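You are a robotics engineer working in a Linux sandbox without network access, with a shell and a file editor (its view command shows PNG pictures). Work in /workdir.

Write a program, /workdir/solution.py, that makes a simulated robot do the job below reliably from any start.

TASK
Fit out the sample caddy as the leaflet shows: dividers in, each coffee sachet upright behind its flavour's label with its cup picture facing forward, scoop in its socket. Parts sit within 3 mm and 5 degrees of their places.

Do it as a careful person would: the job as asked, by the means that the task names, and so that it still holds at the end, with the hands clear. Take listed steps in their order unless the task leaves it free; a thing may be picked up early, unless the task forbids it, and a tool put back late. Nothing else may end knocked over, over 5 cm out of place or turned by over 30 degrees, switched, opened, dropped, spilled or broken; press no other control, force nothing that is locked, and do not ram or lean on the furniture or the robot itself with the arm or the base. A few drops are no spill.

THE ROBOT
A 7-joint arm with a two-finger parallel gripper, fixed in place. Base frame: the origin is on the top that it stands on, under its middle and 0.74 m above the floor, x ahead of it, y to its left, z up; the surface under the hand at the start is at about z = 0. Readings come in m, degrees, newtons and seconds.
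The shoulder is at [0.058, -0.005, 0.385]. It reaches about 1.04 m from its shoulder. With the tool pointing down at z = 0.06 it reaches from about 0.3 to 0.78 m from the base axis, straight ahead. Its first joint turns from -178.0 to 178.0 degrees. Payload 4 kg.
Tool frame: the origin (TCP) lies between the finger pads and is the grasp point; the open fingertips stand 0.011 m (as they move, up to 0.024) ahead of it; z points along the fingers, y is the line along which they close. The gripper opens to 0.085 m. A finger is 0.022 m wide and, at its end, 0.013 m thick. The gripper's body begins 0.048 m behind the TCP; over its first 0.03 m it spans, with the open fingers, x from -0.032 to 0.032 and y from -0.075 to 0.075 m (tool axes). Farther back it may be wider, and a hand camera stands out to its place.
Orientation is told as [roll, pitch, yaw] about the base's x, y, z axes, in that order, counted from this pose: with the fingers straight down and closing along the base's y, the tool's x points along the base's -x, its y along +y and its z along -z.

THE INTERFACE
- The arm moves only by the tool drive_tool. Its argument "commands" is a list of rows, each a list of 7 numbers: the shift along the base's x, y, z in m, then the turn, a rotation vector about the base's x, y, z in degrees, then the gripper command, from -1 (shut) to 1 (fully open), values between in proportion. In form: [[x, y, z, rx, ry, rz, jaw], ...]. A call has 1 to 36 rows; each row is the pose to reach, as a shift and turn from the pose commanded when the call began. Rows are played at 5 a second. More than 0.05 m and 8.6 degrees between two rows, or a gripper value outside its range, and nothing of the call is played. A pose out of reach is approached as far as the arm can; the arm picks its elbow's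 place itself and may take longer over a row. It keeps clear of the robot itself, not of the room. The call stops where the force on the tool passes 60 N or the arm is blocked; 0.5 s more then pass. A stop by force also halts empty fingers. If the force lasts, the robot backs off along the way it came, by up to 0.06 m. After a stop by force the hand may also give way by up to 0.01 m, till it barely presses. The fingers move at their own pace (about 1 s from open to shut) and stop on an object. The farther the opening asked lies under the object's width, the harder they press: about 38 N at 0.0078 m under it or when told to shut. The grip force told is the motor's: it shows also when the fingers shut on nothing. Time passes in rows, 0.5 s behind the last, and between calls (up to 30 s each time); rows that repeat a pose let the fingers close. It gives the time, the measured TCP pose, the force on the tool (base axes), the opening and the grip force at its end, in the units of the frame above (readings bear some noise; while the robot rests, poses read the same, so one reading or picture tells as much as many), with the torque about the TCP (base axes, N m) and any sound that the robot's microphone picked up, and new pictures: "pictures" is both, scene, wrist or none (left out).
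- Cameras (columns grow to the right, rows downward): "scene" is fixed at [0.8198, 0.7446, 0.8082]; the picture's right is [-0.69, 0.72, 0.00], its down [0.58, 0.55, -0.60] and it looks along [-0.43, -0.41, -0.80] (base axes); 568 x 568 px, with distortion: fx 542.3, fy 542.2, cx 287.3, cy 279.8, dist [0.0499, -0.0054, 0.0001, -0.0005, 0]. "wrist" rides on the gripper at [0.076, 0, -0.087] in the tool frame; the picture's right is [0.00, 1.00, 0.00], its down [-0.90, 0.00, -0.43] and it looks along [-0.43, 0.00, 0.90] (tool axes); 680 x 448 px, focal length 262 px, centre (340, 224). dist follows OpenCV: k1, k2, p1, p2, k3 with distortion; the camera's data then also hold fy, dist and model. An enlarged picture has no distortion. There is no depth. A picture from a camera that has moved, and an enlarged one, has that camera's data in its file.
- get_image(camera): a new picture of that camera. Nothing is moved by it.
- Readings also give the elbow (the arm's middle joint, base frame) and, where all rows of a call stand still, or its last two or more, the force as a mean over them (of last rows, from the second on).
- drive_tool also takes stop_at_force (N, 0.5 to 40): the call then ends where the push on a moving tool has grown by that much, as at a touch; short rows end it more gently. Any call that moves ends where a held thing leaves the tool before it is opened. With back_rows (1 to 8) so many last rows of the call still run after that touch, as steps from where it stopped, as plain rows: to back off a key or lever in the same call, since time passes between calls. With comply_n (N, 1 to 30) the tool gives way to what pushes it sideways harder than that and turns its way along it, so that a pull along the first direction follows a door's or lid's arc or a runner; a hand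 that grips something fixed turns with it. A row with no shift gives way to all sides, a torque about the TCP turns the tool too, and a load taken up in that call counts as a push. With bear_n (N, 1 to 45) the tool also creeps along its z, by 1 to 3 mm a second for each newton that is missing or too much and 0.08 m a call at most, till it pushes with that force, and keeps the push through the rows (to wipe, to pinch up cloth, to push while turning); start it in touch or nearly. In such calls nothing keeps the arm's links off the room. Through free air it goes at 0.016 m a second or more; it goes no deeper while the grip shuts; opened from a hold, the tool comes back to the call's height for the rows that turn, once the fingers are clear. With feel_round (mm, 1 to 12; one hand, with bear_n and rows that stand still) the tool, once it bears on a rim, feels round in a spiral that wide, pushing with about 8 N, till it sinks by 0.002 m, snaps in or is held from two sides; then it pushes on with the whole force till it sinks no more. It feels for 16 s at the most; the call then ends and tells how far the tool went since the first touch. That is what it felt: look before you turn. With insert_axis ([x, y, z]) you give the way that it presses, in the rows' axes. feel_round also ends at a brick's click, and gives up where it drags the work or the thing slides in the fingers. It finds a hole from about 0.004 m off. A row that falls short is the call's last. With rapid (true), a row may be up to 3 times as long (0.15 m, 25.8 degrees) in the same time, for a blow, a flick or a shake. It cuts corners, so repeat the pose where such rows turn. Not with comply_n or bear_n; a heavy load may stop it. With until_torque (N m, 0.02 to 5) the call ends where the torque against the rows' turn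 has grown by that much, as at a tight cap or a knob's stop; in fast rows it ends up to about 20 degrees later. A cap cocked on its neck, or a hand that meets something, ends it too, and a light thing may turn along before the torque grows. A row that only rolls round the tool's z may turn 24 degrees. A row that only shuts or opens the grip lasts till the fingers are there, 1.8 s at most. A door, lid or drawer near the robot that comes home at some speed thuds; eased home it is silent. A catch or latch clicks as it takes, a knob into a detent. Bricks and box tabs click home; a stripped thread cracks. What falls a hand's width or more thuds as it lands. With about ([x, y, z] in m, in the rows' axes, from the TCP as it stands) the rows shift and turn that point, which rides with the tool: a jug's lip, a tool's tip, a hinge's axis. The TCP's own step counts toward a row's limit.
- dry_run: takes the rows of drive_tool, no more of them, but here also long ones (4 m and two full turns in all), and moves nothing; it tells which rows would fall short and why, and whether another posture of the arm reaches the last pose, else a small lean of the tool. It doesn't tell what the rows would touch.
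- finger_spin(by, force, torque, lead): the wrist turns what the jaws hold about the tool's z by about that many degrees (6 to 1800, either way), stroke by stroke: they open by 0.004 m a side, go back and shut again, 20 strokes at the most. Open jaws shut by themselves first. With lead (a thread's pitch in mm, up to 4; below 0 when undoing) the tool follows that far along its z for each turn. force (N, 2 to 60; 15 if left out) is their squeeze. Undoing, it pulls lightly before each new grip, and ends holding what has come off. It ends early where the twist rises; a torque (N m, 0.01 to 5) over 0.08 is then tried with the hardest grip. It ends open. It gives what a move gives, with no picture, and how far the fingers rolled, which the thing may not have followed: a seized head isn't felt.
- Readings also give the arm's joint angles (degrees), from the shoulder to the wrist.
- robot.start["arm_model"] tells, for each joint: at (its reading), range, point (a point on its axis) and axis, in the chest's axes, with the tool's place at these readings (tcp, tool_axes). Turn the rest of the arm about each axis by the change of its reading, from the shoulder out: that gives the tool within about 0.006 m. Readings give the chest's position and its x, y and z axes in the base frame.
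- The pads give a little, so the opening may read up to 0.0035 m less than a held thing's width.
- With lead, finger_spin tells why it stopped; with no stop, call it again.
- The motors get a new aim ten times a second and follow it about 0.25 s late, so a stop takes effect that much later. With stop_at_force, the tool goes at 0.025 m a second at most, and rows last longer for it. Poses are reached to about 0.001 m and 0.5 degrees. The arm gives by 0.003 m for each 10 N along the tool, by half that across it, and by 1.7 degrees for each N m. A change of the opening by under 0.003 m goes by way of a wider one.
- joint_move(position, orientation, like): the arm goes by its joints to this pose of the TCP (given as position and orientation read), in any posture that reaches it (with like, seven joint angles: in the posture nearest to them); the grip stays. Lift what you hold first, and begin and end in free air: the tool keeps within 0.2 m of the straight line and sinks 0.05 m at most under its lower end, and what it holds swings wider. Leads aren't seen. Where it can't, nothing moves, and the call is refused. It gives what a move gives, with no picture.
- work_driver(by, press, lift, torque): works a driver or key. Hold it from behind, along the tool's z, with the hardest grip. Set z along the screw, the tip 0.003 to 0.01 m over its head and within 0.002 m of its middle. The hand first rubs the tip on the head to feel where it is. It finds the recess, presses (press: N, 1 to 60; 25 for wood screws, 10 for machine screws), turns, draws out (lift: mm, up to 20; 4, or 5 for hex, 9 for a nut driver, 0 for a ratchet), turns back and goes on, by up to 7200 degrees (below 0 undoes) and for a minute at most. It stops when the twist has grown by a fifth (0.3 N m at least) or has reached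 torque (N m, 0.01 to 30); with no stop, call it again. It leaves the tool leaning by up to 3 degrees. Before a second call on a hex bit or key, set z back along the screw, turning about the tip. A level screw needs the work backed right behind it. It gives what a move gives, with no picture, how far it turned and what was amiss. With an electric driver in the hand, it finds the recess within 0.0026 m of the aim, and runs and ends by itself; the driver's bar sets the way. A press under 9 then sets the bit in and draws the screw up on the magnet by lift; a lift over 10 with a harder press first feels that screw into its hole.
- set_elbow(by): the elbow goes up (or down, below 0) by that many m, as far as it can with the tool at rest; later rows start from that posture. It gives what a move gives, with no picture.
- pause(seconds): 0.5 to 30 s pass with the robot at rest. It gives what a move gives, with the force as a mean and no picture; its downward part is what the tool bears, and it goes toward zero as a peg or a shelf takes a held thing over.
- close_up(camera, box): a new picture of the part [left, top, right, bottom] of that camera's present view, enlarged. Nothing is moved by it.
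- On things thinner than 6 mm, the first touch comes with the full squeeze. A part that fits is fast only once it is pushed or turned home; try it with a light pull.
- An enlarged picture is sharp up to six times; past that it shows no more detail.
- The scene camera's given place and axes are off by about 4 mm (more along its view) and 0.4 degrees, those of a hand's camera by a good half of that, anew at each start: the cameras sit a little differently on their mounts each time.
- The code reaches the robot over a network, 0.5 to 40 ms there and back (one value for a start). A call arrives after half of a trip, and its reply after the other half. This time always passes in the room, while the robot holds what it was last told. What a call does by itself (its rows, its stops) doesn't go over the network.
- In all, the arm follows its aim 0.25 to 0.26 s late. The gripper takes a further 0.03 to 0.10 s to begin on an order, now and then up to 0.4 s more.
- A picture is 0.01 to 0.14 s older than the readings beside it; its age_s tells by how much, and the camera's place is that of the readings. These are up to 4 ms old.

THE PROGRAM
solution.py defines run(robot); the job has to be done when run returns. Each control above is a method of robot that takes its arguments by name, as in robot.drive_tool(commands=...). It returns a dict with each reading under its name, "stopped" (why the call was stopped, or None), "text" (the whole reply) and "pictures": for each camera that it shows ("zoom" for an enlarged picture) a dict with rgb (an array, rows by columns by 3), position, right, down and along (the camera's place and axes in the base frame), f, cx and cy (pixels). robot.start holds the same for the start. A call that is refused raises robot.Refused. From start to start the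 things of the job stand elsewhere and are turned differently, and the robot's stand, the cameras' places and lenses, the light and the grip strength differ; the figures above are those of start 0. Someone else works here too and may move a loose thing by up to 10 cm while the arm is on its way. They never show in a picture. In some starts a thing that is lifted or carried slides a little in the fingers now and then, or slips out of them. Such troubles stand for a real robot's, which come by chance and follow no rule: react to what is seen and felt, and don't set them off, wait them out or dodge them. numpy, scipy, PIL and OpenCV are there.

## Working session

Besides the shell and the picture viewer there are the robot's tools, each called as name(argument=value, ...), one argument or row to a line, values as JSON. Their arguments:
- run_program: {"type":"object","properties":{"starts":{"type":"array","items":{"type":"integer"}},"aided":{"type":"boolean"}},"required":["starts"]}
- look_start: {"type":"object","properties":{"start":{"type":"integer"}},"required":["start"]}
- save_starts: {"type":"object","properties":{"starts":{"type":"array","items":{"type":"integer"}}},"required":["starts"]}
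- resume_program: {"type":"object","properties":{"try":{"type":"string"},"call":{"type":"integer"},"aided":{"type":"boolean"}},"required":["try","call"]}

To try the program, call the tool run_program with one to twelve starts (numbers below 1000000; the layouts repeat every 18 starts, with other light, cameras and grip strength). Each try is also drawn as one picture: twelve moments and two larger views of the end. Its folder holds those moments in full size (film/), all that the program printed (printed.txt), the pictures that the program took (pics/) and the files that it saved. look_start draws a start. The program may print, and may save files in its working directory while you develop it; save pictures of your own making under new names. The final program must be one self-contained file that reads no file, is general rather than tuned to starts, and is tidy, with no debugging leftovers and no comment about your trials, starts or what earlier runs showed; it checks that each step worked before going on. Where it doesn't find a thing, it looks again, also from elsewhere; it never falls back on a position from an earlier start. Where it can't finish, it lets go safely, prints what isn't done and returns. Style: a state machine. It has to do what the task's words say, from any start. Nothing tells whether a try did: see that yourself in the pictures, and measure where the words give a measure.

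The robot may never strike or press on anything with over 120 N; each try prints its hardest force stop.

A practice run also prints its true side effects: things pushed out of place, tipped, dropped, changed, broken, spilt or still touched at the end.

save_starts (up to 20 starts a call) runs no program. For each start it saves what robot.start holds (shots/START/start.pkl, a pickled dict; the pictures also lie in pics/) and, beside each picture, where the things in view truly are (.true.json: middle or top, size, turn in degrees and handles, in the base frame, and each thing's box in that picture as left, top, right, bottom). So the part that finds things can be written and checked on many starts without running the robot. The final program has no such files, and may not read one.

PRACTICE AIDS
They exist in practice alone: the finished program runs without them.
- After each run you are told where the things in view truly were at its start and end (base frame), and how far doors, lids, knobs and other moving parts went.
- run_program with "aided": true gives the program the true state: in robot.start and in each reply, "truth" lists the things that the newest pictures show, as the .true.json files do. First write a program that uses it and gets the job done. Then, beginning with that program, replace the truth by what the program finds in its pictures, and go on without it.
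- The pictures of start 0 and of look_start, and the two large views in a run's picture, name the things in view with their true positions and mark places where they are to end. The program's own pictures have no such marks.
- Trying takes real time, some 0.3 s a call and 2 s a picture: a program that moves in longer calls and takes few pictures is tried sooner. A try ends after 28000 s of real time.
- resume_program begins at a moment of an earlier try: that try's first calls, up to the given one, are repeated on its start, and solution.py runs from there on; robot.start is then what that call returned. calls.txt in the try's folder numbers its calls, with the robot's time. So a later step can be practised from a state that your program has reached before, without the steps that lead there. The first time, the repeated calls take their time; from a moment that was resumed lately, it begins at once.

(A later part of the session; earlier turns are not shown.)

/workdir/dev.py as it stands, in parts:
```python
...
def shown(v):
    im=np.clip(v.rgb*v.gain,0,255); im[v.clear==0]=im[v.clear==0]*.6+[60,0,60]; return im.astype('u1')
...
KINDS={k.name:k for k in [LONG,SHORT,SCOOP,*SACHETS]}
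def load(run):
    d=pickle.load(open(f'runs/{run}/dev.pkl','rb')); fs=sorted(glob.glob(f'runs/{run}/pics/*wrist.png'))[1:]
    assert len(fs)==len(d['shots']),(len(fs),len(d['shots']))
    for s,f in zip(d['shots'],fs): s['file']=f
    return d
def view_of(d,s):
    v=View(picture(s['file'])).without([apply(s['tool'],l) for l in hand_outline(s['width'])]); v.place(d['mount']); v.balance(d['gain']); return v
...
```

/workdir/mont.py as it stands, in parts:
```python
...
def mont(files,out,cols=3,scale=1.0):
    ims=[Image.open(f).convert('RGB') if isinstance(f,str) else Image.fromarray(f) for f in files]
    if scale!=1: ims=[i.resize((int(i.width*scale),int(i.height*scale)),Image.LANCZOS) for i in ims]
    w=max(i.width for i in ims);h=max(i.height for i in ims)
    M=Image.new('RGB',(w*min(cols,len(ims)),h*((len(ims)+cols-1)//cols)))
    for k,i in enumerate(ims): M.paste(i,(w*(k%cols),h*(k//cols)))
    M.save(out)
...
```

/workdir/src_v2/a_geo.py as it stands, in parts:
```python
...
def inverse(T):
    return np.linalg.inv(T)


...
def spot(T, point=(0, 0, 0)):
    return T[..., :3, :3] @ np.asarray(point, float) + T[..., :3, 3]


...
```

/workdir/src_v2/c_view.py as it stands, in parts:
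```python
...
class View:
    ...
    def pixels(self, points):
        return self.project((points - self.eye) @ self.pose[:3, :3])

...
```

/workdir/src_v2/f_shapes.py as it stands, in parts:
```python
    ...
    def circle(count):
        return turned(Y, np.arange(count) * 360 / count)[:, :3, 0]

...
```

```bash
cd /workdir && cat src/e_arm.py; cat z_dev.py z_drop.py z_mode.py dev.py sum.sh build.sh
```

```text
# ---------------------------------------------------------------------------- the arm

DOWN = np.diag([1.0, -1.0, -1.0, 1.0])
CAMERA = pose((76, 0, -87)) @ turned(Y, -25.4) @ turned(Z, 90)      # in the tool's frame


def tool_pose(at, yaw, lean=0):
    return pose(at) @ turned(Z, yaw) @ turned(Y, lean) @ DOWN


def moved(T, shift):
    return pose(shift) @ T


def yaw_and_tilt(T):
    """An orientation as a turn about the vertical and then a tilt (a rotation vector)."""
    tilt = unit(np.cross(-Z, T[:3, 2])) * angle_between(-Z, T[:3, 2])
    return heading((pose(turn=-tilt) @ T)[:3, 0]), tilt


def tip_reach(opening):
    """How far the fingertips stand ahead of the TCP."""
    return 24 - 13 * (opening / 85) ** 2.6


def hand_outline(opening):
    """Convex lumps that cover what the wrist camera sees of the hand."""
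    half, tip = opening / 2, tip_reach(opening)
    lumps = [grid([-8, 19], [-110, 110], [-60, -33])]
    for side in (-1, 1):
        pad = grid([-12, 12], [side * (half - 1), side * (half + 14)], [tip - 40, tip + 1])
        knuckle = grid([-14, 16], [side * (half - 1), side * (half + 34)], [tip - 70, tip - 46])
        lumps += [pad, knuckle]
    return lumps


class Arm:
    """Moves the tool and keeps the last readings."""

    def __init__(self, robot):
        self.robot, self.opening = robot, 85.0
        model = robot.start["arm_model"]
        joints = 1000 * np.array(model["point"])
        self.shoulder = 1000 * np.array(robot.start["chest position"]) + [*joints[0, :2], joints[1, 2]]
        self.upper, self.fore = norm(joints[3] - joints[1]), norm(joints[5] - joints[3])
        self.hand = norm(1000 * np.array(model["tcp"]) - joints[5])
        self.note(robot.start)

    def note(self, reply):
        turn = Rotation.from_euler("xyz", reply["orientation"], degrees=True).as_rotvec(degrees=True)
        self.pose = pose(1000 * np.array(reply["position"]), turn) @ turned(Y, 180)
        self.at, self.width = spot(self.pose), 1000 * reply["width"]
        self.force, self.torque = np.array(reply["force"]), 1000 * np.array(reply["torque"])
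        self.joints = np.array(reply["joint angles"])
        self.mean, self.doubt = self.pose, 1
        self.stopped, self.fell_short = reply["stopped"], "out of reach" in reply["text"]
        _, _, side, up = self.arm_plane(self.pose)
        elbow = 1000 * np.array(reply["elbow"]) - self.shoulder
        self.swivel = np.arctan2(elbow @ side, elbow @ up)

    def arm_plane(self, T):
        reach = spot(T, (0, 0, -self.hand)) - self.shoulder
        side = unit(np.cross(Z, reach))
        return norm(reach), unit(reach), side, np.cross(unit(reach), side)

    def posture(self, T, swivel):
        """The wrist's distance from the shoulder and the last three joint angles at tool poses."""
        reach, ahead, side, up = self.arm_plane(T)
        along = (self.upper ** 2 - self.fore ** 2 + reach ** 2) / (2 * reach)
        across = np.sqrt(np.maximum(self.upper ** 2 - along ** 2, 1))
        elbow = ahead * along[..., None] + (up * np.cos(swivel) + side * np.sin(swivel)) * across[..., None]
        fore, tool = unit(ahead * reach[..., None] - elbow), T[..., :3, 2]
        bend = unit(np.cross(fore, tool))
        return (reach, -angle_about(fore, unit(np.cross(elbow, fore)), bend), angle_between(fore, tool),
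                wrap(180 - angle_about(tool, bend, T[..., :3, 1])))

    def strain(self, T):
        """0 for easy tool poses, growing to 1 at the arm's limits."""
        strains = []
        for swivel in (0, self.swivel):
            reach, twist, bend, roll = self.posture(T, swivel)
            strains += [(reach - 690) / 32, (310 - reach) / 55, (abs(twist) - 60) / 50,
                        (28 - bend) / 18, (bend - 98) / 16, (abs(roll) - 145) / 25]
        return np.maximum(np.max(strains, axis=0), 0)

    def route(self, start, goal, step=40):
        """Poses along the straight line, turning the way round that the wrist allows."""
        (yaw, tilt), (end_yaw, end_tilt) = yaw_and_tilt(start), yaw_and_tilt(goal)
        short = wrap(end_yaw - yaw)
        routes = []
        for turn in (short, short - np.copysign(360, short))[:1 + int(abs(short) > 12)]:
            count = max(norm(spot(goal) - spot(start)) / step, (abs(turn) + norm(end_tilt - tilt)) / 7.5, 1)
            part = np.linspace(0, 1, int(np.ceil(count)) + 1)[1:, None]
            routes.append(pose(spot(start) + part * (spot(goal) - spot(start)), tilt + part * (end_tilt - tilt))
                          @ turned(Z, yaw + part[:, 0] * turn) @ DOWN)
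        return min(routes, key=lambda poses: len(poses) + 100 * self.jam(start, poses))

    def jam(self, start, poses):
        """Whether the last joint would have to pass its stop on the way."""
        roll = self.posture(np.concatenate([[start], poses]), self.swivel)[3]
        return bool(np.any(abs(np.diff(roll)) > 180))

    def drive(self, poses, **options):
        """The arm lands a little differently each time, so moves count from the mean of its nearby landings."""
        start, jaw = self.mean, np.clip(self.opening / 42.5 - 1, -1, 1)
        rows = np.array([[*(spot(T) - spot(start)) / 1000, *turn_of(T @ inverse(start)), jaw] for T in poses])
        doubt = self.doubt + (norm(rows[-1, :3]) / 0.15 + norm(rows[-1, 3:6]) / 20) ** 2
        self.note(self.robot.drive_tool(commands=rows.tolist(), **options))
        if self.stopped or self.fell_short:
            return False
        self.mean, self.doubt = moved(self.pose, (spot(poses[-1]) - self.at) / (1 + doubt)), doubt / (1 + doubt)
        return True

    def follow(self, poses, **options):
        """Go through the poses; False if the arm was stopped or fell short."""
        batches = np.array_split(np.array([*poses, poses[-1]]), 1 + len(poses) // 22)
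        return all(self.drive(batch, **options) for batch in batches)

    def move(self, goal, step=40, **options):
        return self.follow(self.route(self.mean, goal, step), **options)

    def shift(self, by, step=40, **options):
        return self.move(moved(self.mean, by), step, **options)

    def unwind(self, goal):
        """Rise, and go by the joints to an easy posture high above the goal."""
        self.shift(max(340 - self.at[2], 0) * Z)
        above = tool_pose((*spot(goal)[:2], 340), yaw_and_tilt(goal)[0], 0)
        outward = (spot(above) - self.shoulder) * [1, 1, 0]
        above = moved(above, unit(outward) * (np.clip(norm(outward), 380, 600) - norm(outward)))
        angles = Rotation.from_matrix((above @ turned(Y, 180))[:3, :3]).as_euler("xyz", degrees=True)
        like = [heading(outward), 30, 0, 90, 0, 60, self.posture(above, 0)[3]]
        try:
            self.note(self.robot.joint_move(position=(spot(above) / 1000).tolist(), orientation=angles.tolist(),
                                            like=np.array(like).tolist()))
        except self.robot.Refused:
            return False
        return not self.stopped

    def grip(self, opening):
        self.opening = opening
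        self.follow([self.mean])

    def picture(self):
        picture = self.robot.get_image(camera="wrist")["pictures"]["wrist"]
        return View(picture).without(apply(self.pose, lump) for lump in hand_outline(self.width))




import pickle, time as _time, traceback
def run(robot):
    np.set_printoptions(suppress=True, precision=1, linewidth=200)
    log=open('log.txt','w'); shots=[]; last={'r':robot.start,'n':0,'truth':robot.start.get('truth')}
    def P(*x): print(*x,file=log,flush=True)
    class Spy:
        start=robot.start; Refused=robot.Refused
        def __getattr__(s,name):
            def call(**k):
                r=getattr(robot,name)(**k); last['n']+=1
                if 'position' in r: last['r']=r
                if r.get('pictures'): last['truth']=r.get('truth')
                if (r.get('stopped') and 'stop_at_force' not in k) or 'out of reach' in r['text'] or name=='joint_move' or r.get('sound'): P('    !',name,last['n'],r.get('stopped'),r.get('sound'),r['text'][:150] if 'out of reach' in r['text'] else '',np.array(r['joint angles']))
                return r
            return call
    f=Fitter(Spy()); G=globals(); now={'s':None}
    def rel(B,T): E=inverse(B)@T; return np.r_[spot(E),heading(E[:3,0]),angle_between(T[:3,2],Z)]
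    def true(kind,T):
        c=spot(T,(0,3*(kind is SCOOP),kind.height/2)); l=[t for t in last['truth'] or [] if kind.name in t['name']]
        if not l: return ''
        t=min(l,key=lambda t:norm(1000*np.array(t['centre'])-c)); return 'true-est',(1000*np.array(t['centre'])-c)@T[:3,:3],round(float(wrap(t['yaw']-heading(T[:3,0]),180 if kind.reversible else 360)),1),t['tilt']
    pic=f.picture
    def picture():
        v=pic(); shots.append(dict(n=last['n'],state=now['s'],width=f.arm.width,tool=f.arm.pose,truth=last['truth'],job=f.jobs.index(f.job) if f.job else None,part=f.plan and (f.plan.part.kind.name,f.plan.part.pose),hold=f.hold,done=[j.done for j in f.jobs])); return v
    f.picture=picture
    fi=f.feel_in
    def feel_in(aim,top,mouth):
        n=last['n']; e=fi(aim,top,mouth); R=f.plan.target[:3,:3]
        P('      low',rel(f.plan.target,f.arm.pose@inverse(f.hold))[:3],'aim',(spot(aim)-spot(f.plan.target))[:2]@R[:2,:2],'end',int(e),'calls',last['n']-n,'F',f.arm.force@R,'' if f.holding() else 'LOST')
        return e
    f.feel_in=feel_in
    state=State.LOCATE
    G['LAST']=lambda:last
    if 'inject' in G: inject(f,P)
    try:
        while state is not State.DONE:
            now['s']=state.name; t=_time.process_time(); before=f.plan and f.plan.part.pose; new=getattr(f,state.name.lower())(); x=[]
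            if state is State.MEASURE and f.caddy is not None: x=[rel(f.board,f.caddy),spot(f.mount),turn_of(f.mount)*10]
            if state is State.TAKE_STOCK: x=['|%s %s %.1f'%(p.kind.name[:3],rel(f.board,p.pose).round().astype(int).tolist(),quality(p.kind,p.pose,f.views)) for p in f.loose]
            if state is State.CHOOSE and f.job: x=[f.job.kind.name,f.job.where]+([] if not f.plan or f.plan.final else ['detour',rel(f.board,f.plan.target)])
            if state is State.AIM and f.plan: p=f.plan.part; x=[rel(f.board,p.pose),'moved',rel(before,p.pose)[[0,1,3]],*true(p.kind,p.pose),'lean',round(angle_between((p.pose@f.plan.grasp)[:3,2],-Z)),'cost',round(f.plan.cost)]
            if state in (State.GRASP,State.CARRY): x=['w %.1f'%f.arm.width,np.array(f.arm.joints).round()]
            if state is State.CHECK: x=[*true(f.job.kind,f.caddy@f.job.seat),*(['ADJ',rel(f.plan.target,f.plan.part.pose)] if new is State.GRASP else [])]
            P('%s>%s #%d t%.0f cpu%.0f'%(state.name,new.name,last['n'],last['r']['time'],_time.process_time()-t),*x); state=new
        if 'truth' in robot.start and f.jobs:
            now['s']='END'; f.look([spot(f.caddy,(0,-60,300))],[spot(f.caddy,(0,0,50))]); t=last['truth']+robot.get_image(camera='scene')['truth']
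            cad=[x for x in t if 'sample caddy' in x['name']][0]; C=pose(1000*np.array(cad['centre']))@turned(Z,cad['yaw'])@pose((-16,0,-26)); out=[]
            for j in f.jobs:
                T=C@j.seat; c=spot(T,(0,3*(j.kind is SCOOP),j.kind.height/2)); l=[x for x in t if j.kind.name in x['name']]
                if not l: out.append('MISSING '+j.kind.name); continue
                x=min(l,key=lambda x:norm(1000*np.array(x['centre'])-c)); e=norm(1000*np.array(x['centre'])-c); a=max(abs(wrap(x['yaw']-heading(T[:3,0]),180 if j.kind.reversible else 360)),x['tilt'])
                out.append('%s%.1f/%.0f'%('BAD-' if e>3 or a>5 else '',e,a))
            P('FINAL',*out,'rss',__import__('resource').getrusage(0).ru_maxrss//1000,'caddy',rel(f.board,C))
    except Exception:
        P(traceback.format_exc()); raise
    finally:
        pickle.dump(dict(shots=shots,board=f.board,caddy=f.caddy,mount=f.mount,mat=f.mat,gain=f.gain),open('dev.pkl','wb'))

def inject(f,P):
    carry=f.carry; arm=f.arm; rng=np.random.default_rng(int(abs(arm.at[0])*10)); ts=f.take_stock; todo={}; drops=[]
    filled=MODE(rng)
    def t():
        if not todo:
            J=f.jobs
            if filled:
                n=rng.integers(4,11)
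                for j in J[n:n+3]+J[13:]: todo[j]='drop'
                for j in J[n+3:13]: j.tries=99
            else:
                for j in [J[0],J[2],J[3],*J[4:7],J[13]]: todo[j]='drop'
                J[1].done=True
                for j in J[7:13]: j.tries=99
        return ts()
    def c():
        if f.job not in todo: return carry()
        k=f.job.kind; h=rng.uniform(20,45); early=rng.random()<(0.2 if filled else 0.45)
        arm.shift(h*Z+rng.normal(0,1.5,3),20)
        if not early:
            goal=moved(f.plan.target,(f.mouth()+25)*Z+rng.normal(0,2.5,3))@f.hold
            path=journey(arm,f.room(),goal,np.vstack([hand_points(4),apply(inverse(f.hold),k.body)]))
            arm.follow(path[:max(1,int(len(path)*rng.uniform(.3 if filled else 0.1,1.15 if filled else .6)))])
        at=arm.pose@inverse(f.hold); f.hold=None; arm.grip(arm.width+12); arm.shift(30*Z); f.robot.pause(seconds=1); arm.opening=85
        place=spot(at)*[1,1,0]+40*Z; n0=LAST()['n']
        for d in (X,Y,-X,-Y): f.look([place+f.board[:3,:3]@d*110+210*Z],[place])
        drops.append(dict(kind=k.name,at=at,n0=n0,n1=LAST()['n'],truth=LAST()['truth'],parts=[(p.kind.name,p.pose) for p in f.loose+(f.seated() if filled else [])]))
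        t=min([t for t in LAST()['truth'] if k.name in t['name'] and all(norm(1000*np.array(t['centre'])-spot(p,(0,0,k.height/2)))>9 for n,p in drops[-1]['parts'] if n==k.name)] or [None],key=lambda t:t and norm(1000*np.array(t['centre'])-place))
        drops[-1]['true']=t; pickle.dump(drops,open('drops.pkl','wb'))
        P('   DROP',k.name,spot(inverse(f.board)@at).round(),'->',t and (spot(inverse(f.board),1000*np.array(t['centre'])).round(),round(wrap(t['yaw']-heading(f.board[:3,0]))),t['tilt']))
        if k in SACHETS or k is SCOOP: f.job.tries=99
        else: f.job.done=True
        return State.CHOOSE
    f.carry=c; f.take_stock=t
    if not filled: f.seated=lambda:[]
MODE=lambda rng:True
import glob,pickle,json,time,sys
from PIL import Image
from mont import mont
def use(*fs):
    for f in fs: exec(compile(open(f'src/{f}.py').read(),f,'exec'),globals())
use('a_geo','c_view','d_match','e_arm','f_shapes','g_find')
np.set_printoptions(suppress=True,precision=2,linewidth=170)
def picture(f):
    c=json.load(open(f.replace('.png','.json'))); c['rgb']=np.array(Image.open(f).convert('RGB')); return c
def wrist(f,width=85):
    c=picture(f); T=View(c).told@inverse(CAMERA)
    return View(c).without([apply(T,l) for l in hand_outline(width)])
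def survey(run):
    B=np.load(run+'/board.npy')@pose((0,0,8)); vs=[wrist(f) for f in sorted(glob.glob(run+'/pics/*wrist.png'))[1:]]
    return B,vs
def shown(v):
    im=np.clip(v.rgb*v.gain,0,255); im[v.clear==0]=im[v.clear==0]*.6+[60,0,60]; return im.astype('u1')
SACH=[(-205,110,4,0),(-205,55,5,0),(-205,0,6,0),(-205,-55,4,180),(-205,-110,5,0),(215,55,6,0),(215,0,5,180),(215,-55,4,0),(215,-110,6,0)]
def rel(B,T): E=inverse(B)@T; return np.r_[spot(E),heading(E[:3,0])]
def prepared(r):
    B,vs=survey(r); g=colour_gain(vs,board_places(B,10,-5))
    for v in vs: v.balance(g)
    C=find_caddy(B,vs[:6]); C,m,n=fit_rim(C,np.eye(4),vs,True)
    for v in vs: v.place(m)
    return B,vs,C,m,n
def truths(B,r):
    t=[(LONG,pose((0,y,0))) for y in (65,115)]+[(SHORT,pose((-305,y,0),90*Z)) for y in (70,-70)]+[(SACHETS[f-4],pose((x,y,0),a*Z)) for x,y,f,a in SACH]
    if int(r.split('start')[1])%18 not in (5,11): t.append((SCOOP,pose((310,-50,0))))
    return [(k,B@T) for k,T in t]
def outside_caddy(C,P,m=0):
    L=apply(inverse(C),P); return (abs(L[:,0])>121+m)|(abs(L[:,1])>44+m)
use('h_plan')
KINDS={k.name:k for k in [LONG,SHORT,SCOOP,*SACHETS]}
def load(run):
    d=pickle.load(open(f'runs/{run}/dev.pkl','rb')); fs=sorted(glob.glob(f'runs/{run}/pics/*wrist.png'))[1:]
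    assert len(fs)==len(d['shots']),(len(fs),len(d['shots']))
    for s,f in zip(d['shots'],fs): s['file']=f
    return d
def view_of(d,s):
    v=View(picture(s['file'])).without([apply(s['tool'],l) for l in hand_outline(s['width'])]); v.place(d['mount']); v.balance(d['gain']); return v
def overlay(v,look,T,size=200,zoom=2):
    P=apply(T,look[:,:3]); u,w,_=v.pixels(P); cx,cy=np.clip(u.mean(),size/2,680-size/2),np.clip(w.mean(),size/2,448-size/2); x0,y0=int(cx-size/2),int(cy-size/2)
    im=cv2.resize(shown(v)[y0:y0+size,x0:x0+size],None,fx=zoom,fy=zoom,interpolation=cv2.INTER_CUBIC)
    for a,b in zip(u,w): cv2.circle(im,(int((a-x0+.5)*zoom),int((b-y0+.5)*zoom)),1,(255,0,0),-1)
    return im
def true_pose(t,kind):
    T=turned(Z,t['yaw']); return pose(1000*np.array(t['centre'])-spot(T,(0,3*(kind is SCOOP),kind.height/2)))@T
def fitter(start,B,C,m=None):
    use('i_task'); d=pickle.load(open(f'shots/{start}/start.pkl','rb')); f=Fitter(type('R',(),{'start':d})()); f.board,f.caddy,f.jobs=B,C,leaflet_steps(SACHETS); return f
#!/bin/bash
# usage: sum.sh NNN -> one digest per start
for d in /workdir/runs/$1_start*; do l=$d/log.txt; echo "== $(basename $d) surveys $(grep -c 'SURVEY>' $l) lows $(grep -c ' low ' $l) press $(grep -c 'PRESS>' $l) $(tail -2 $l | grep -o 'DONE.*')"; cat $d/printed.txt; grep -h "FINAL\|  ! \|LOST\|Traceback\|>SURVEY\|>PUT_BACK\|ADJ \|Error" $l | grep -v "LOCATE>SURVEY #1 " | cut -c1-170; done
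#!/bin/bash
# usage: build.sh files... -> solution.py
cat "$@" > /workdir/solution.py && python3 -m py_compile /workdir/solution.py && wc -l /workdir/solution.py
```

run_program(
  starts=[100,101,102,103,104,105],
  aided=true,
)

```text
start 100: the program ran to its end; ended at 460 s after 264 calls; force stops 0; side effects: sachet vanilla0 on the floor; picture: runs/029_start100/film.png
truly, at the start (base frame, m): long divider middle [0.295, 0.44, 0.036], turned 90.0 degrees; long divider middle [0.245, 0.44, 0.036], turned 90.0 degrees; short divider middle [0.43, 0.135, 0.036], turned -180.0 degrees; short divider middle [0.29, 0.135, 0.036], turned -180.0 degrees; medium roast sachet middle [0.25, 0.235, 0.058], turned 90.0 degrees; medium roast sachet middle [0.415, 0.655, 0.058], turned 90.0 degrees; medium roast sachet middle [0.415, 0.235, 0.058], turned -90.0 degrees; chocolate sachet middle [0.47, 0.235, 0.058], turned 90.0 degrees; chocolate sachet middle [0.36, 0.655, 0.058], turned -90.0 degrees; chocolate sachet middle [0.305, 0.235, 0.058], turned 90.0 degrees; vanilla nut sachet middle [0.36, 0.235, 0.058], turned 90.0 degrees; vanilla nut sachet middle [0.305, 0.655, 0.058], turned 90.0 degrees; vanilla nut sachet middle [0.47, 0.655, 0.058], turned 90.0 degrees; coffee scoop middle [0.407, 0.75, 0.063], turned 90.0 degrees; sample caddy middle [0.435, 0.451, 0.034], turned 90.0 degrees; caddy board middle [0.36, 0.44, 0.019], turned 90.0 degrees
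truly, at the end (base frame, m): long divider middle [0.423, 0.436, 0.042], turned 90.0 degrees; long divider middle [0.448, 0.436, 0.042], turned 90.0 degrees; short divider middle [0.435, 0.473, 0.042], turned 180.0 degrees; short divider middle [0.435, 0.398, 0.042], turned -179.0 degrees; medium roast sachet middle [0.41, 0.359, 0.064], turned 90.0 degrees; medium roast sachet middle [0.415, 0.659, 0.058], turned 88.0 degrees; medium roast sachet middle [0.436, 0.36, 0.064], turned 90.0 degrees; chocolate sachet middle [0.409, 0.433, 0.064], turned 82.0 degrees; chocolate sachet middle [0.36, 0.655, 0.058], turned -90.0 degrees; chocolate sachet middle [0.329, 0.372, 0.022], turned 85.0 degrees; vanilla nut sachet middle [0.411, 0.511, 0.064], turned 90.0 degrees; vanilla nut sachet middle [0.47, 0.655, 0.058], turned 90.0 degrees; coffee scoop middle [0.407, 0.751, 0.063], turned 87.0 degrees; sample caddy middle [0.435, 0.451, 0.034], turned 90.0 degrees; caddy board middle [0.36, 0.44, 0.019], turned 90.0 degrees

start 101: the program ran to its end; ended at 549 s after 265 calls; force stops 0; side effects: none; picture: runs/029_start101/film.png
truly, at the start (base frame, m): long divider middle [0.295, 0.44, 0.036], turned 90.0 degrees; long divider middle [0.245, 0.44, 0.036], turned 90.0 degrees; short divider middle [0.43, 0.135, 0.036], turned -180.0 degrees; short divider middle [0.29, 0.135, 0.036], turned -180.0 degrees; medium roast sachet middle [0.25, 0.235, 0.058], turned 90.0 degrees; medium roast sachet middle [0.415, 0.655, 0.058], turned 90.0 degrees; medium roast sachet middle [0.415, 0.235, 0.058], turned -90.0 degrees; chocolate sachet middle [0.47, 0.235, 0.058], turned 90.0 degrees; chocolate sachet middle [0.36, 0.655, 0.058],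 turned -90.0 degrees; chocolate sachet middle [0.305, 0.235, 0.058], turned 90.0 degrees; vanilla nut sachet middle [0.36, 0.235, 0.058], turned 90.0 degrees; vanilla nut sachet middle [0.305, 0.655, 0.058], turned 90.0 degrees; vanilla nut sachet middle [0.47, 0.655, 0.058], turned 90.0 degrees; coffee scoop middle [0.409, 0.725, 0.017], turned -78.0 degrees; caddy board middle [0.36, 0.44, 0.019], turned 90.0 degrees; sample caddy middle [0.435, 0.451, 0.034], turned 90.0 degrees
truly, at the end (base frame, m): long divider middle [0.422, 0.436, 0.042], turned 90.0 degrees; long divider middle [0.448, 0.435, 0.042], turned 90.0 degrees; short divider middle [0.435, 0.473, 0.042], turned 179.0 degrees; short divider middle [0.435, 0.397, 0.042], turned 179.0 degrees; medium roast sachet middle [0.25, 0.235, 0.058], turned 90.0 degrees; medium roast sachet middle [0.415, 0.655, 0.058], turned 90.0 degrees; medium roast sachet middle [0.4, 0.26, 0.037], turned -176.0 degrees; chocolate sachet middle [0.47, 0.234, 0.058], turned 90.0 degrees; chocolate sachet middle [0.36, 0.655, 0.058], turned -90.0 degrees; chocolate sachet middle [0.305, 0.235, 0.058], turned 90.0 degrees; vanilla nut sachet middle [0.359, 0.235, 0.058], turned 91.0 degrees; vanilla nut sachet middle [0.304, 0.653, 0.058], turned 89.0 degrees; vanilla nut sachet middle [0.47, 0.655, 0.058], turned 90.0 degrees; coffee scoop middle [0.409, 0.725, 0.017], turned -78.0 degrees; sample caddy middle [0.435, 0.451, 0.034], turned 90.0 degrees; caddy board middle [0.36, 0.44, 0.019], turned 90.0 degrees

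start 102: the program ran to its end; ended at 478 s after 281 calls; force stops 0; side effects: none; picture: runs/029_start102/film.png
truly, at the start (base frame, m): long divider middle [0.392, 0.025, 0.036], turned 135.0 degrees; long divider middle [0.357, -0.011, 0.036], turned 135.0 degrees; short divider middle [0.704, -0.095, 0.036], turned -135.0 degrees; short divider middle [0.605, -0.194, 0.036], turned -135.0 degrees; medium roast sachet middle [0.506, -0.152, 0.058], turned 135.0 degrees; medium roast sachet middle [0.325, 0.262, 0.058], turned 135.0 degrees; medium roast sachet middle [0.622, -0.035, 0.058], turned -45.0 degrees; chocolate sachet middle [0.661, 0.004, 0.058], turned 135.0 degrees; chocolate sachet middle [0.286, 0.223, 0.058], turned -45.0 degrees; chocolate sachet middle [0.544, -0.113, 0.058], turned 135.0 degrees; vanilla nut sachet middle [0.583, -0.074, 0.058], turned 135.0 degrees; vanilla nut sachet middle [0.247, 0.184, 0.058], turned 135.0 degrees; vanilla nut sachet middle [0.364, 0.301, 0.058], turned 135.0 degrees; coffee scoop middle [0.253, 0.323, 0.063], turned 135.0 degrees; sample caddy middle [0.484, 0.132, 0.034], turned 135.0 degrees; caddy board middle [0.438, 0.071, 0.019], turned 135.0 degrees
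truly, at the end (base frame, m): long divider middle [0.487, 0.111, 0.042], turned 135.0 degrees; long divider middle [0.505, 0.129, 0.042], turned 135.0 degrees; short divider middle [0.522, 0.093, 0.042], turned -135.0 degrees; short divider middle [0.469, 0.147, 0.042], turned -135.0 degrees; medium roast sachet middle [0.53, 0.049, 0.064], turned 135.0 degrees; medium roast sachet middle [0.566, 0.086, 0.064], turned 135.0 degrees; medium roast sachet middle [0.549, 0.067, 0.064], turned 135.0 degrees; chocolate sachet middle [0.591, 0.208, 0.007], turned 128.0 degrees; chocolate sachet middle [0.476, 0.102, 0.064], turned 135.0 degrees; vanilla nut sachet middle [0.422, 0.156, 0.064], turned 135.0 degrees; vanilla nut sachet middle [0.248, 0.184, 0.058], turned 135.0 degrees; vanilla nut sachet middle [0.363, 0.302, 0.058], turned 135.0 degrees; coffee scoop middle [0.283, 0.301, 0.063], turned 134.0 degrees; sample caddy middle [0.484, 0.132, 0.034], turned 135.0 degrees; caddy board middle [0.438, 0.071, 0.019], turned 135.0 degrees

start 103: the program ran to its end; ended at 395 s after 233 calls; force stops 0; side effects: none; picture: runs/029_start103/film.png
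truly, at the start (base frame, m): long divider middle [0.295, 0.44, 0.036], turned 90.0 degrees; long divider middle [0.245, 0.44, 0.036], turned 90.0 degrees; short divider middle [0.43, 0.135, 0.036], turned -180.0 degrees; short divider middle [0.29, 0.135, 0.036], turned -180.0 degrees; medium roast sachet middle [0.25, 0.235, 0.058], turned 90.0 degrees; medium roast sachet middle [0.415, 0.655, 0.058], turned 90.0 degrees; medium roast sachet middle [0.415, 0.235, 0.058], turned -90.0 degrees; chocolate sachet middle [0.47, 0.235, 0.058], turned 90.0 degrees; chocolate sachet middle [0.36, 0.655, 0.058], turned -90.0 degrees; chocolate sachet middle [0.305, 0.235, 0.058], turned 90.0 degrees; vanilla nut sachet middle [0.36, 0.235, 0.058], turned 90.0 degrees; vanilla nut sachet middle [0.305, 0.655, 0.058], turned 90.0 degrees; vanilla nut sachet middle [0.47, 0.655, 0.058], turned 90.0 degrees; coffee scoop middle [0.407, 0.75, 0.063], turned 90.0 degrees; caddy leaflet middle [0.07, 0.538, 0.133], turned 91.0 degrees; caddy board middle [0.36, 0.44, 0.019], turned 90.0 degrees
truly, at the end (base frame, m): long divider middle [0.422, 0.435, 0.042], turned 90.0 degrees; long divider middle [0.448, 0.435, 0.042], turned 90.0 degrees; short divider middle [0.435, 0.473, 0.042], turned -179.0 degrees; short divider middle [0.435, 0.397, 0.042], turned -180.0 degrees; medium roast sachet middle [0.341, 0.299, 0.025], turned 91.0 degrees; medium roast sachet middle [0.415, 0.655, 0.058], turned 90.0 degrees; medium roast sachet middle [0.409, 0.358, 0.064], turned 90.0 degrees; chocolate sachet middle [0.406, 0.435, 0.065], turned 90.0 degrees; chocolate sachet middle [0.36, 0.655, 0.058], turned -90.0 degrees; chocolate sachet middle [0.415, 0.433, 0.104], turned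 90.0 degrees; vanilla nut sachet middle [0.36, 0.234, 0.058], turned 90.0 degrees; vanilla nut sachet middle [0.41, 0.512, 0.064], turned 91.0 degrees; vanilla nut sachet middle [0.47, 0.655, 0.058], turned 90.0 degrees; coffee scoop middle [0.414, 0.716, 0.063], turned 83.0 degrees; sample caddy middle [0.435, 0.451, 0.034], turned 90.0 degrees; caddy board middle [0.36, 0.44, 0.019], turned 90.0 degrees

start 104: the program ran to its end; ended at 401 s after 243 calls; force stops 0; side effects: none; picture: runs/029_start104/film.png
truly, at the start (base frame, m): long divider middle [0.295, 0.44, 0.036], turned 90.0 degrees; long divider middle [0.245, 0.44, 0.036], turned 90.0 degrees; short divider middle [0.43, 0.135, 0.036], turned -180.0 degrees; short divider middle [0.29, 0.135, 0.036], turned -180.0 degrees; medium roast sachet middle [0.25, 0.235, 0.058], turned 90.0 degrees; medium roast sachet middle [0.415, 0.655, 0.058], turned 90.0 degrees; medium roast sachet middle [0.415, 0.235, 0.058], turned -90.0 degrees; chocolate sachet middle [0.47, 0.235, 0.058], turned 90.0 degrees; chocolate sachet middle [0.36, 0.655, 0.058], turned -90.0 degrees; chocolate sachet middle [0.305, 0.235, 0.058], turned 90.0 degrees; vanilla nut sachet middle [0.36, 0.235, 0.058], turned 90.0 degrees; vanilla nut sachet middle [0.305, 0.655, 0.058], turned 90.0 degrees; vanilla nut sachet middle [0.47, 0.655, 0.058], turned 90.0 degrees; coffee scoop middle [0.407, 0.75, 0.063], turned 90.0 degrees; caddy board middle [0.36, 0.44, 0.019], turned 90.0 degrees; sample caddy middle [0.435, 0.451, 0.034], turned 90.0 degrees
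truly, at the end (base frame, m): long divider middle [0.447, 0.435, 0.042], turned 90.0 degrees; long divider middle [0.422, 0.434, 0.042], turned 90.0 degrees; short divider middle [0.435, 0.473, 0.042], turned -177.0 degrees; short divider middle [0.434, 0.397, 0.042], turned -179.0 degrees; medium roast sachet middle [0.26, 0.412, 0.02], turned 52.0 degrees; medium roast sachet middle [0.414, 0.655, 0.058], turned 90.0 degrees; medium roast sachet middle [0.407, 0.359, 0.064], turned 90.0 degrees; chocolate sachet middle [0.409, 0.433, 0.064], turned 92.0 degrees; chocolate sachet middle [0.359, 0.655, 0.058], turned -90.0 degrees; chocolate sachet middle [0.434, 0.437, 0.064], turned 88.0 degrees; vanilla nut sachet middle [0.36, 0.235, 0.058], turned 90.0 degrees; vanilla nut sachet middle [0.409, 0.503, 0.087], turned 96.0 degrees; vanilla nut sachet middle [0.469, 0.655, 0.058], turned 90.0 degrees; coffee scoop middle [0.407, 0.75, 0.063], turned 87.0 degrees; sample caddy middle [0.434, 0.451, 0.034], turned 90.0 degrees; caddy board middle [0.36, 0.44, 0.019], turned 90.0 degrees

start 105: the program ran to its end; ended at 508 s after 314 calls; force stops 0; side effects: none; picture: runs/029_start105/film.png
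truly, at the start (base frame, m): long divider middle [0.295, 0.44, 0.036], turned 90.0 degrees; long divider middle [0.245, 0.44, 0.036], turned 90.0 degrees; short divider middle [0.43, 0.135, 0.036], turned -180.0 degrees; short divider middle [0.29, 0.135, 0.036], turned -180.0 degrees; medium roast sachet middle [0.25, 0.235, 0.058], turned 90.0 degrees; medium roast sachet middle [0.415, 0.655, 0.058], turned 90.0 degrees; medium roast sachet middle [0.415, 0.235, 0.058], turned -90.0 degrees; chocolate sachet middle [0.47, 0.235, 0.058], turned 90.0 degrees; chocolate sachet middle [0.36, 0.655, 0.058], turned -90.0 degrees; chocolate sachet middle [0.305, 0.235, 0.058], turned 90.0 degrees; vanilla nut sachet middle [0.36, 0.235, 0.058], turned 90.0 degrees; vanilla nut sachet middle [0.305, 0.655, 0.058], turned 90.0 degrees; vanilla nut sachet middle [0.47, 0.655, 0.058], turned 90.0 degrees; coffee scoop middle [0.407, 0.75, 0.063], turned 90.0 degrees; sample caddy middle [0.435, 0.451, 0.034], turned 90.0 degrees; caddy board middle [0.36, 0.44, 0.019], turned 90.0 degrees
truly, at the end (base frame, m): long divider middle [0.448, 0.435, 0.042], turned 90.0 degrees; long divider middle [0.422, 0.435, 0.042], turned 90.0 degrees; short divider middle [0.435, 0.473, 0.042], turned 180.0 degrees; short divider middle [0.435, 0.397, 0.042], turned -180.0 degrees; medium roast sachet middle [0.435, 0.358, 0.064], turned 90.0 degrees; medium roast sachet middle [0.549, 0.319, 0.009], turned 20.0 degrees; medium roast sachet middle [0.408, 0.357, 0.064], turned 89.0 degrees; chocolate sachet middle [0.408, 0.433, 0.064], turned 90.0 degrees; chocolate sachet middle [0.36, 0.661, 0.058], turned -90.0 degrees; chocolate sachet middle [0.434, 0.434, 0.064], turned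 90.0 degrees; vanilla nut sachet middle [0.348, 0.352, 0.038], turned 90.0 degrees; vanilla nut sachet middle [0.409, 0.51, 0.064], turned 90.0 degrees; vanilla nut sachet middle [0.47, 0.655, 0.058], turned 90.0 degrees; coffee scoop middle [0.407, 0.75, 0.063], turned 92.0 degrees; sample caddy middle [0.435, 0.45, 0.034], turned 90.0 degrees; caddy board middle [0.36, 0.44, 0.019], turned 90.0 degrees
```

```bash
cd /workdir && grep -h "DROP\|Traceback" runs/029_*/log.txt; echo; grep -h "DROP" runs/028_*/log.txt; cat mont.py
```

```text
   DROP chocolate sachet [-71. -33. 127.] -> (array([-70.,  33.,  14.]), -5, 84)
   DROP vanilla nut sachet [ 71. -76. 107.] -> (array([ 169., -218., -740.]), 60, 93)
   DROP medium roast sachet [216. -52.  30.] -> (array([217., -53.,  50.]), -2, 0)
   DROP scoop [309. -48.  20.] -> (array([309., -45.,  55.]), -3, 0)
   DROP medium roast sachet [-117.  -56.   76.] -> (array([-178.,  -37.,   29.]), 93, 65)
   DROP chocolate sachet [-204. -105.   33.] -> (array([-205., -107.,   50.]), -1, 0)
   DROP vanilla nut sachet [214.  53.  24.] -> (array([215.,  56.,  50.]), -2, 0)
   DROP chocolate sachet [-45. -83. 130.] -> (array([  -8., -205.,   -1.]), -7, 103)
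   DROP vanilla nut sachet [ 217. -109.   31.] -> (array([ 219., -109.,   50.]), 0, 0)
   DROP medium roast sachet [ -79. -102.   87.] -> (array([ -77., -102.,   56.]), 0, 0)
   DROP scoop [275. -55.  48.] -> (array([275., -52.,  55.]), -1, 0)
   DROP vanilla nut sachet [ 68. -52.  84.] -> (array([ 68., -52.,  56.]), 1, 0)
   DROP medium roast sachet [-168.   46.  125.] -> (array([-147.,   16.,   19.]), 3, 91)
   DROP chocolate sachet [ -6. -82.  80.] -> (array([-11., -57.,  96.]), 0, 30)
   DROP scoop [271. -57. 114.] -> (array([272., -56.,  55.]), -7, 0)
   DROP vanilla nut sachet [ 76. -52. 116.] -> (array([ 66., -53.,  79.]), 6, 41)
   DROP medium roast sachet [-161.   47.  133.] -> (array([-25.,  96.,  12.]), -38, 103)
   DROP chocolate sachet [ -4. -75.  84.] -> (array([ -1., -77.,  56.]), -2, 0)
   DROP scoop [311. -53.  26.] -> (array([313., -51.,  55.]), -3, 0)
   DROP vanilla nut sachet [-66. -45. 130.] -> (array([-87.,  10.,  30.]), 0, 126)
   DROP medium roast sachet [-77. -97.  89.] -> (array([-120., -191.,    1.]), -70, 98)
   DROP chocolate sachet [218.   2.  36.] -> (array([222.,  -1.,  50.]), -180, 0)
   DROP scoop [315. -52.  20.] -> (array([311., -48.,  55.]), 2, 0)

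   DROP long divider [-3. 67. 37.] -> (array([-2., 91., 24.]), 0, 69)
   DROP short divider [-303.   72.   27.] -> (array([-341.,   73.,    8.]), 93, 107)
   DROP short divider [-307.  -68.   33.] -> (array([-306.,  -64.,   28.]), 90, 0)
   DROP medium roast sachet [-205.  115.   87.] -> (array([-205.,  112.,   50.]), 0, 0)
   DROP chocolate sachet [-174.   39.  116.] -> (array([-141.,   -8.,   53.]), 0, 52)
   DROP vanilla nut sachet [-203.  -13.   42.] -> (array([-218.,  -25.,   50.]), -5, 0)
   DROP scoop [309. -48.  20.] -> (array([311., -45.,  55.]), -2, 0)
   DROP long divider [ 2. 64. 61.] -> (array([ 2., 89., 24.]), 0, 69)
   DROP short divider [-306.   68.   30.] -> (array([-305.,   68.,   28.]), 90, 0)
   DROP short divider [-302.  -71.   40.] -> (array([-335.,  -70.,   10.]), 88, 107)
   DROP medium roast sachet [-204.  107.   81.] -> (array([-197.,  154.,   16.]), 10, 114)
   DROP chocolate sachet [-206. -111.   31.] -> (array([-206., -109.,   50.]), 0, 0)
   DROP vanilla nut sachet [-207.   -1.   25.] -> (array([-207.,    1.,   50.]), 0, 0)
   DROP scoop [241. -60. 121.] -> (array([ 188., -265., -739.]), -10, 90)
   DROP long divider [-4. 64. 28.] -> (array([-5., 64., 28.]), 0, 0)
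   DROP short divider [-307.  -71.   31.] -> (array([-307.,  -70.,   28.]), 90, 0)
   DROP short divider [-307.   72.   29.] -> (array([-307.,   71.,   28.]), 90, 0)
   DROP medium roast sachet [-187.   82.  113.] -> (array([-187.,   82.,   50.]), 0, 0)
   DROP chocolate sachet [-206. -109.   32.] -> (array([-204., -110.,   50.]), 0, 0)
   DROP vanilla nut sachet [213.  57.  99.] -> (array([210.,  16.,  64.]), 0, 36)
   DROP scoop [233. -63. 121.] -> (array([227., -81.,  12.]), 12, 82)
   DROP long divider [ 1. 62. 38.] -> (array([ 2., 72., 37.]), 0, 21)
   DROP short divider [-240.   32.  133.] -> (array([-300.,  144.,    2.]), -37, 90)
   DROP short divider [-304.  -75.   30.] -> (array([-304.,  -76.,   28.]), 90, 0)
   DROP medium roast sachet [-205.  105.   86.] -> (array([-202.,  180.,    4.]), 1, 103)
   DROP chocolate sachet [-206.   54.   43.] -> (array([-205.,   53.,   50.]), 0, 0)
   DROP vanilla nut sachet [-135.  -12.   63.] -> (array([-125.,   29.,   27.]), -17, 68)
   DROP scoop [313. -48.  87.] -> (array([283., -87.,   6.]), 179, 85)
   DROP long divider [ 1. 68. 47.] -> (array([ 2., 39., 11.]), -1, 107)
   DROP short divider [-243.   35.  113.] -> (array([-348.,   45.,    6.]), 64, 75)
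   DROP short divider [-161.  -70.  128.] -> (array([-265.,  -57.,   36.]), -96, 90)
   DROP medium roast sachet [-204.  109.   97.] -> (array([-204.,  112.,   50.]), 0, 0)
   DROP chocolate sachet [-200. -112.   29.] -> (array([-204., -111.,   50.]), 0, 0)
   DROP vanilla nut sachet [-136.  -13.   64.] -> (array([-43.,  16.,  14.]), -90, 92)
   DROP scoop [311. -50.  43.] -> (array([310., -46.,  55.]), -7, 0)
import sys,glob
from PIL import Image
def mont(files,out,cols=3,scale=1.0):
    ims=[Image.open(f).convert('RGB') if isinstance(f,str) else Image.fromarray(f) for f in files]
    if scale!=1: ims=[i.resize((int(i.width*scale),int(i.height*scale)),Image.LANCZOS) for i in ims]
    w=max(i.width for i in ims);h=max(i.height for i in ims)
    M=Image.new('RGB',(w*min(cols,len(ims)),h*((len(ims)+cols-1)//cols)))
    for k,i in enumerate(ims): M.paste(i,(w*(k%cols),h*(k//cols)))
    M.save(out)
if __name__=='__main__':
    mont(sys.argv[4:],sys.argv[1],int(sys.argv[2]),float(sys.argv[3]))
```

```bash
cd /workdir && cat > t_drops.py <<'EOF'
exec(open('dev.py').read())
def samples(pattern='02[89]_*'):
    out=[]
    for r in sorted(glob.glob('runs/'+pattern)):
        r=r[5:]
        try: drops=pickle.load(open(f'runs/{r}/drops.pkl','rb'))
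        except FileNotFoundError: continue
        d=load(r)
        for k,x in enumerate(drops):
            t=x['true']
            if t is None or t['centre'][2]<-0.1 or t['tilt']<8: continue
            out.append(dict(run=r,k=k,d=d,x=x,t=t,kind=KINDS[x['kind']],shots=[s for s in d['shots'] if x['n0']<s['n']<=x['n1']]))
    return out
if __name__=='__main__':
    S=samples(); ims=[]
    for i,s in enumerate(S):
        c=1000*np.array(s['t']['centre']); print(i,s['run'],s['k'],s['kind'].name,spot(inverse(s['d']['board']),c).round(),s['t']['tilt'])
        v=view_of(s['d'],s['shots'][0]); u,w,_=v.pixels(c[None]); size=190
        x0,y0=int(np.clip(u[0]-size/2,0,680-size)),int(np.clip(w[0]-size/2,0,448-size))
        im=cv2.resize(shown(v)[y0:y0+size,x0:x0+size],None,fx=1.4,fy=1.4,interpolation=cv2.INTER_CUBIC)
        cv2.circle(im,(int((u[0]-x0)*1.4),int((w[0]-y0)*1.4)),3,(255,0,0),-1); cv2.putText(im,str(i),(4,18),0,.6,(255,255,0),2); ims.append(im)
    mont(ims,'/tmp/m.png',6)
EOF
python3 t_drops.py
```

```text
0 028_start72 0 long divider [-0. 90. 24.] 69
1 028_start72 1 short divider [-339.   71.    8.] 107
2 028_start72 4 chocolate sachet [-139.   -9.   53.] 52
3 028_start73 0 long divider [ 2. 89. 24.] 69
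4 028_start73 2 short divider [-335.  -70.   10.] 107
5 028_start73 3 medium roast sachet [-197.  154.   16.] 114
6 028_start74 5 vanilla nut sachet [210.  16.  64.] 36
7 028_start74 6 scoop [227. -81.  12.] 82
8 028_start75 0 long divider [ 2. 72. 37.] 21
9 028_start75 1 short divider [-300.  144.    2.] 90
10 028_start75 3 medium roast sachet [-202.  180.    4.] 103
11 028_start75 5 vanilla nut sachet [-125.   29.   27.] 68
12 028_start75 6 scoop [283. -87.   6.] 85
13 028_start76 0 long divider [ 3. 39. 11.] 107
14 028_start76 1 short divider [-347.   42.    6.] 75
15 028_start76 2 short divider [-264.  -59.   36.] 90
16 028_start76 5 vanilla nut sachet [-43.  16.  14.] 92
17 029_start100 0 chocolate sachet [-70.  33.  14.] 84
18 029_start101 0 medium roast sachet [-180.  -40.   29.] 65
19 029_start102 0 chocolate sachet [  -8. -205.   -1.] 103
20 029_start103 1 medium roast sachet [-147.   16.   19.] 91
21 029_start103 2 chocolate sachet [-11. -57.  96.] 30
22 029_start104 0 vanilla nut sachet [ 66. -53.  79.] 41
23 029_start104 1 medium roast sachet [-25.  96.  12.] 103
24 029_start105 0 vanilla nut sachet [-87.  10.  30.] 126
25 029_start105 1 medium roast sachet [-120. -191.    1.] 98
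```

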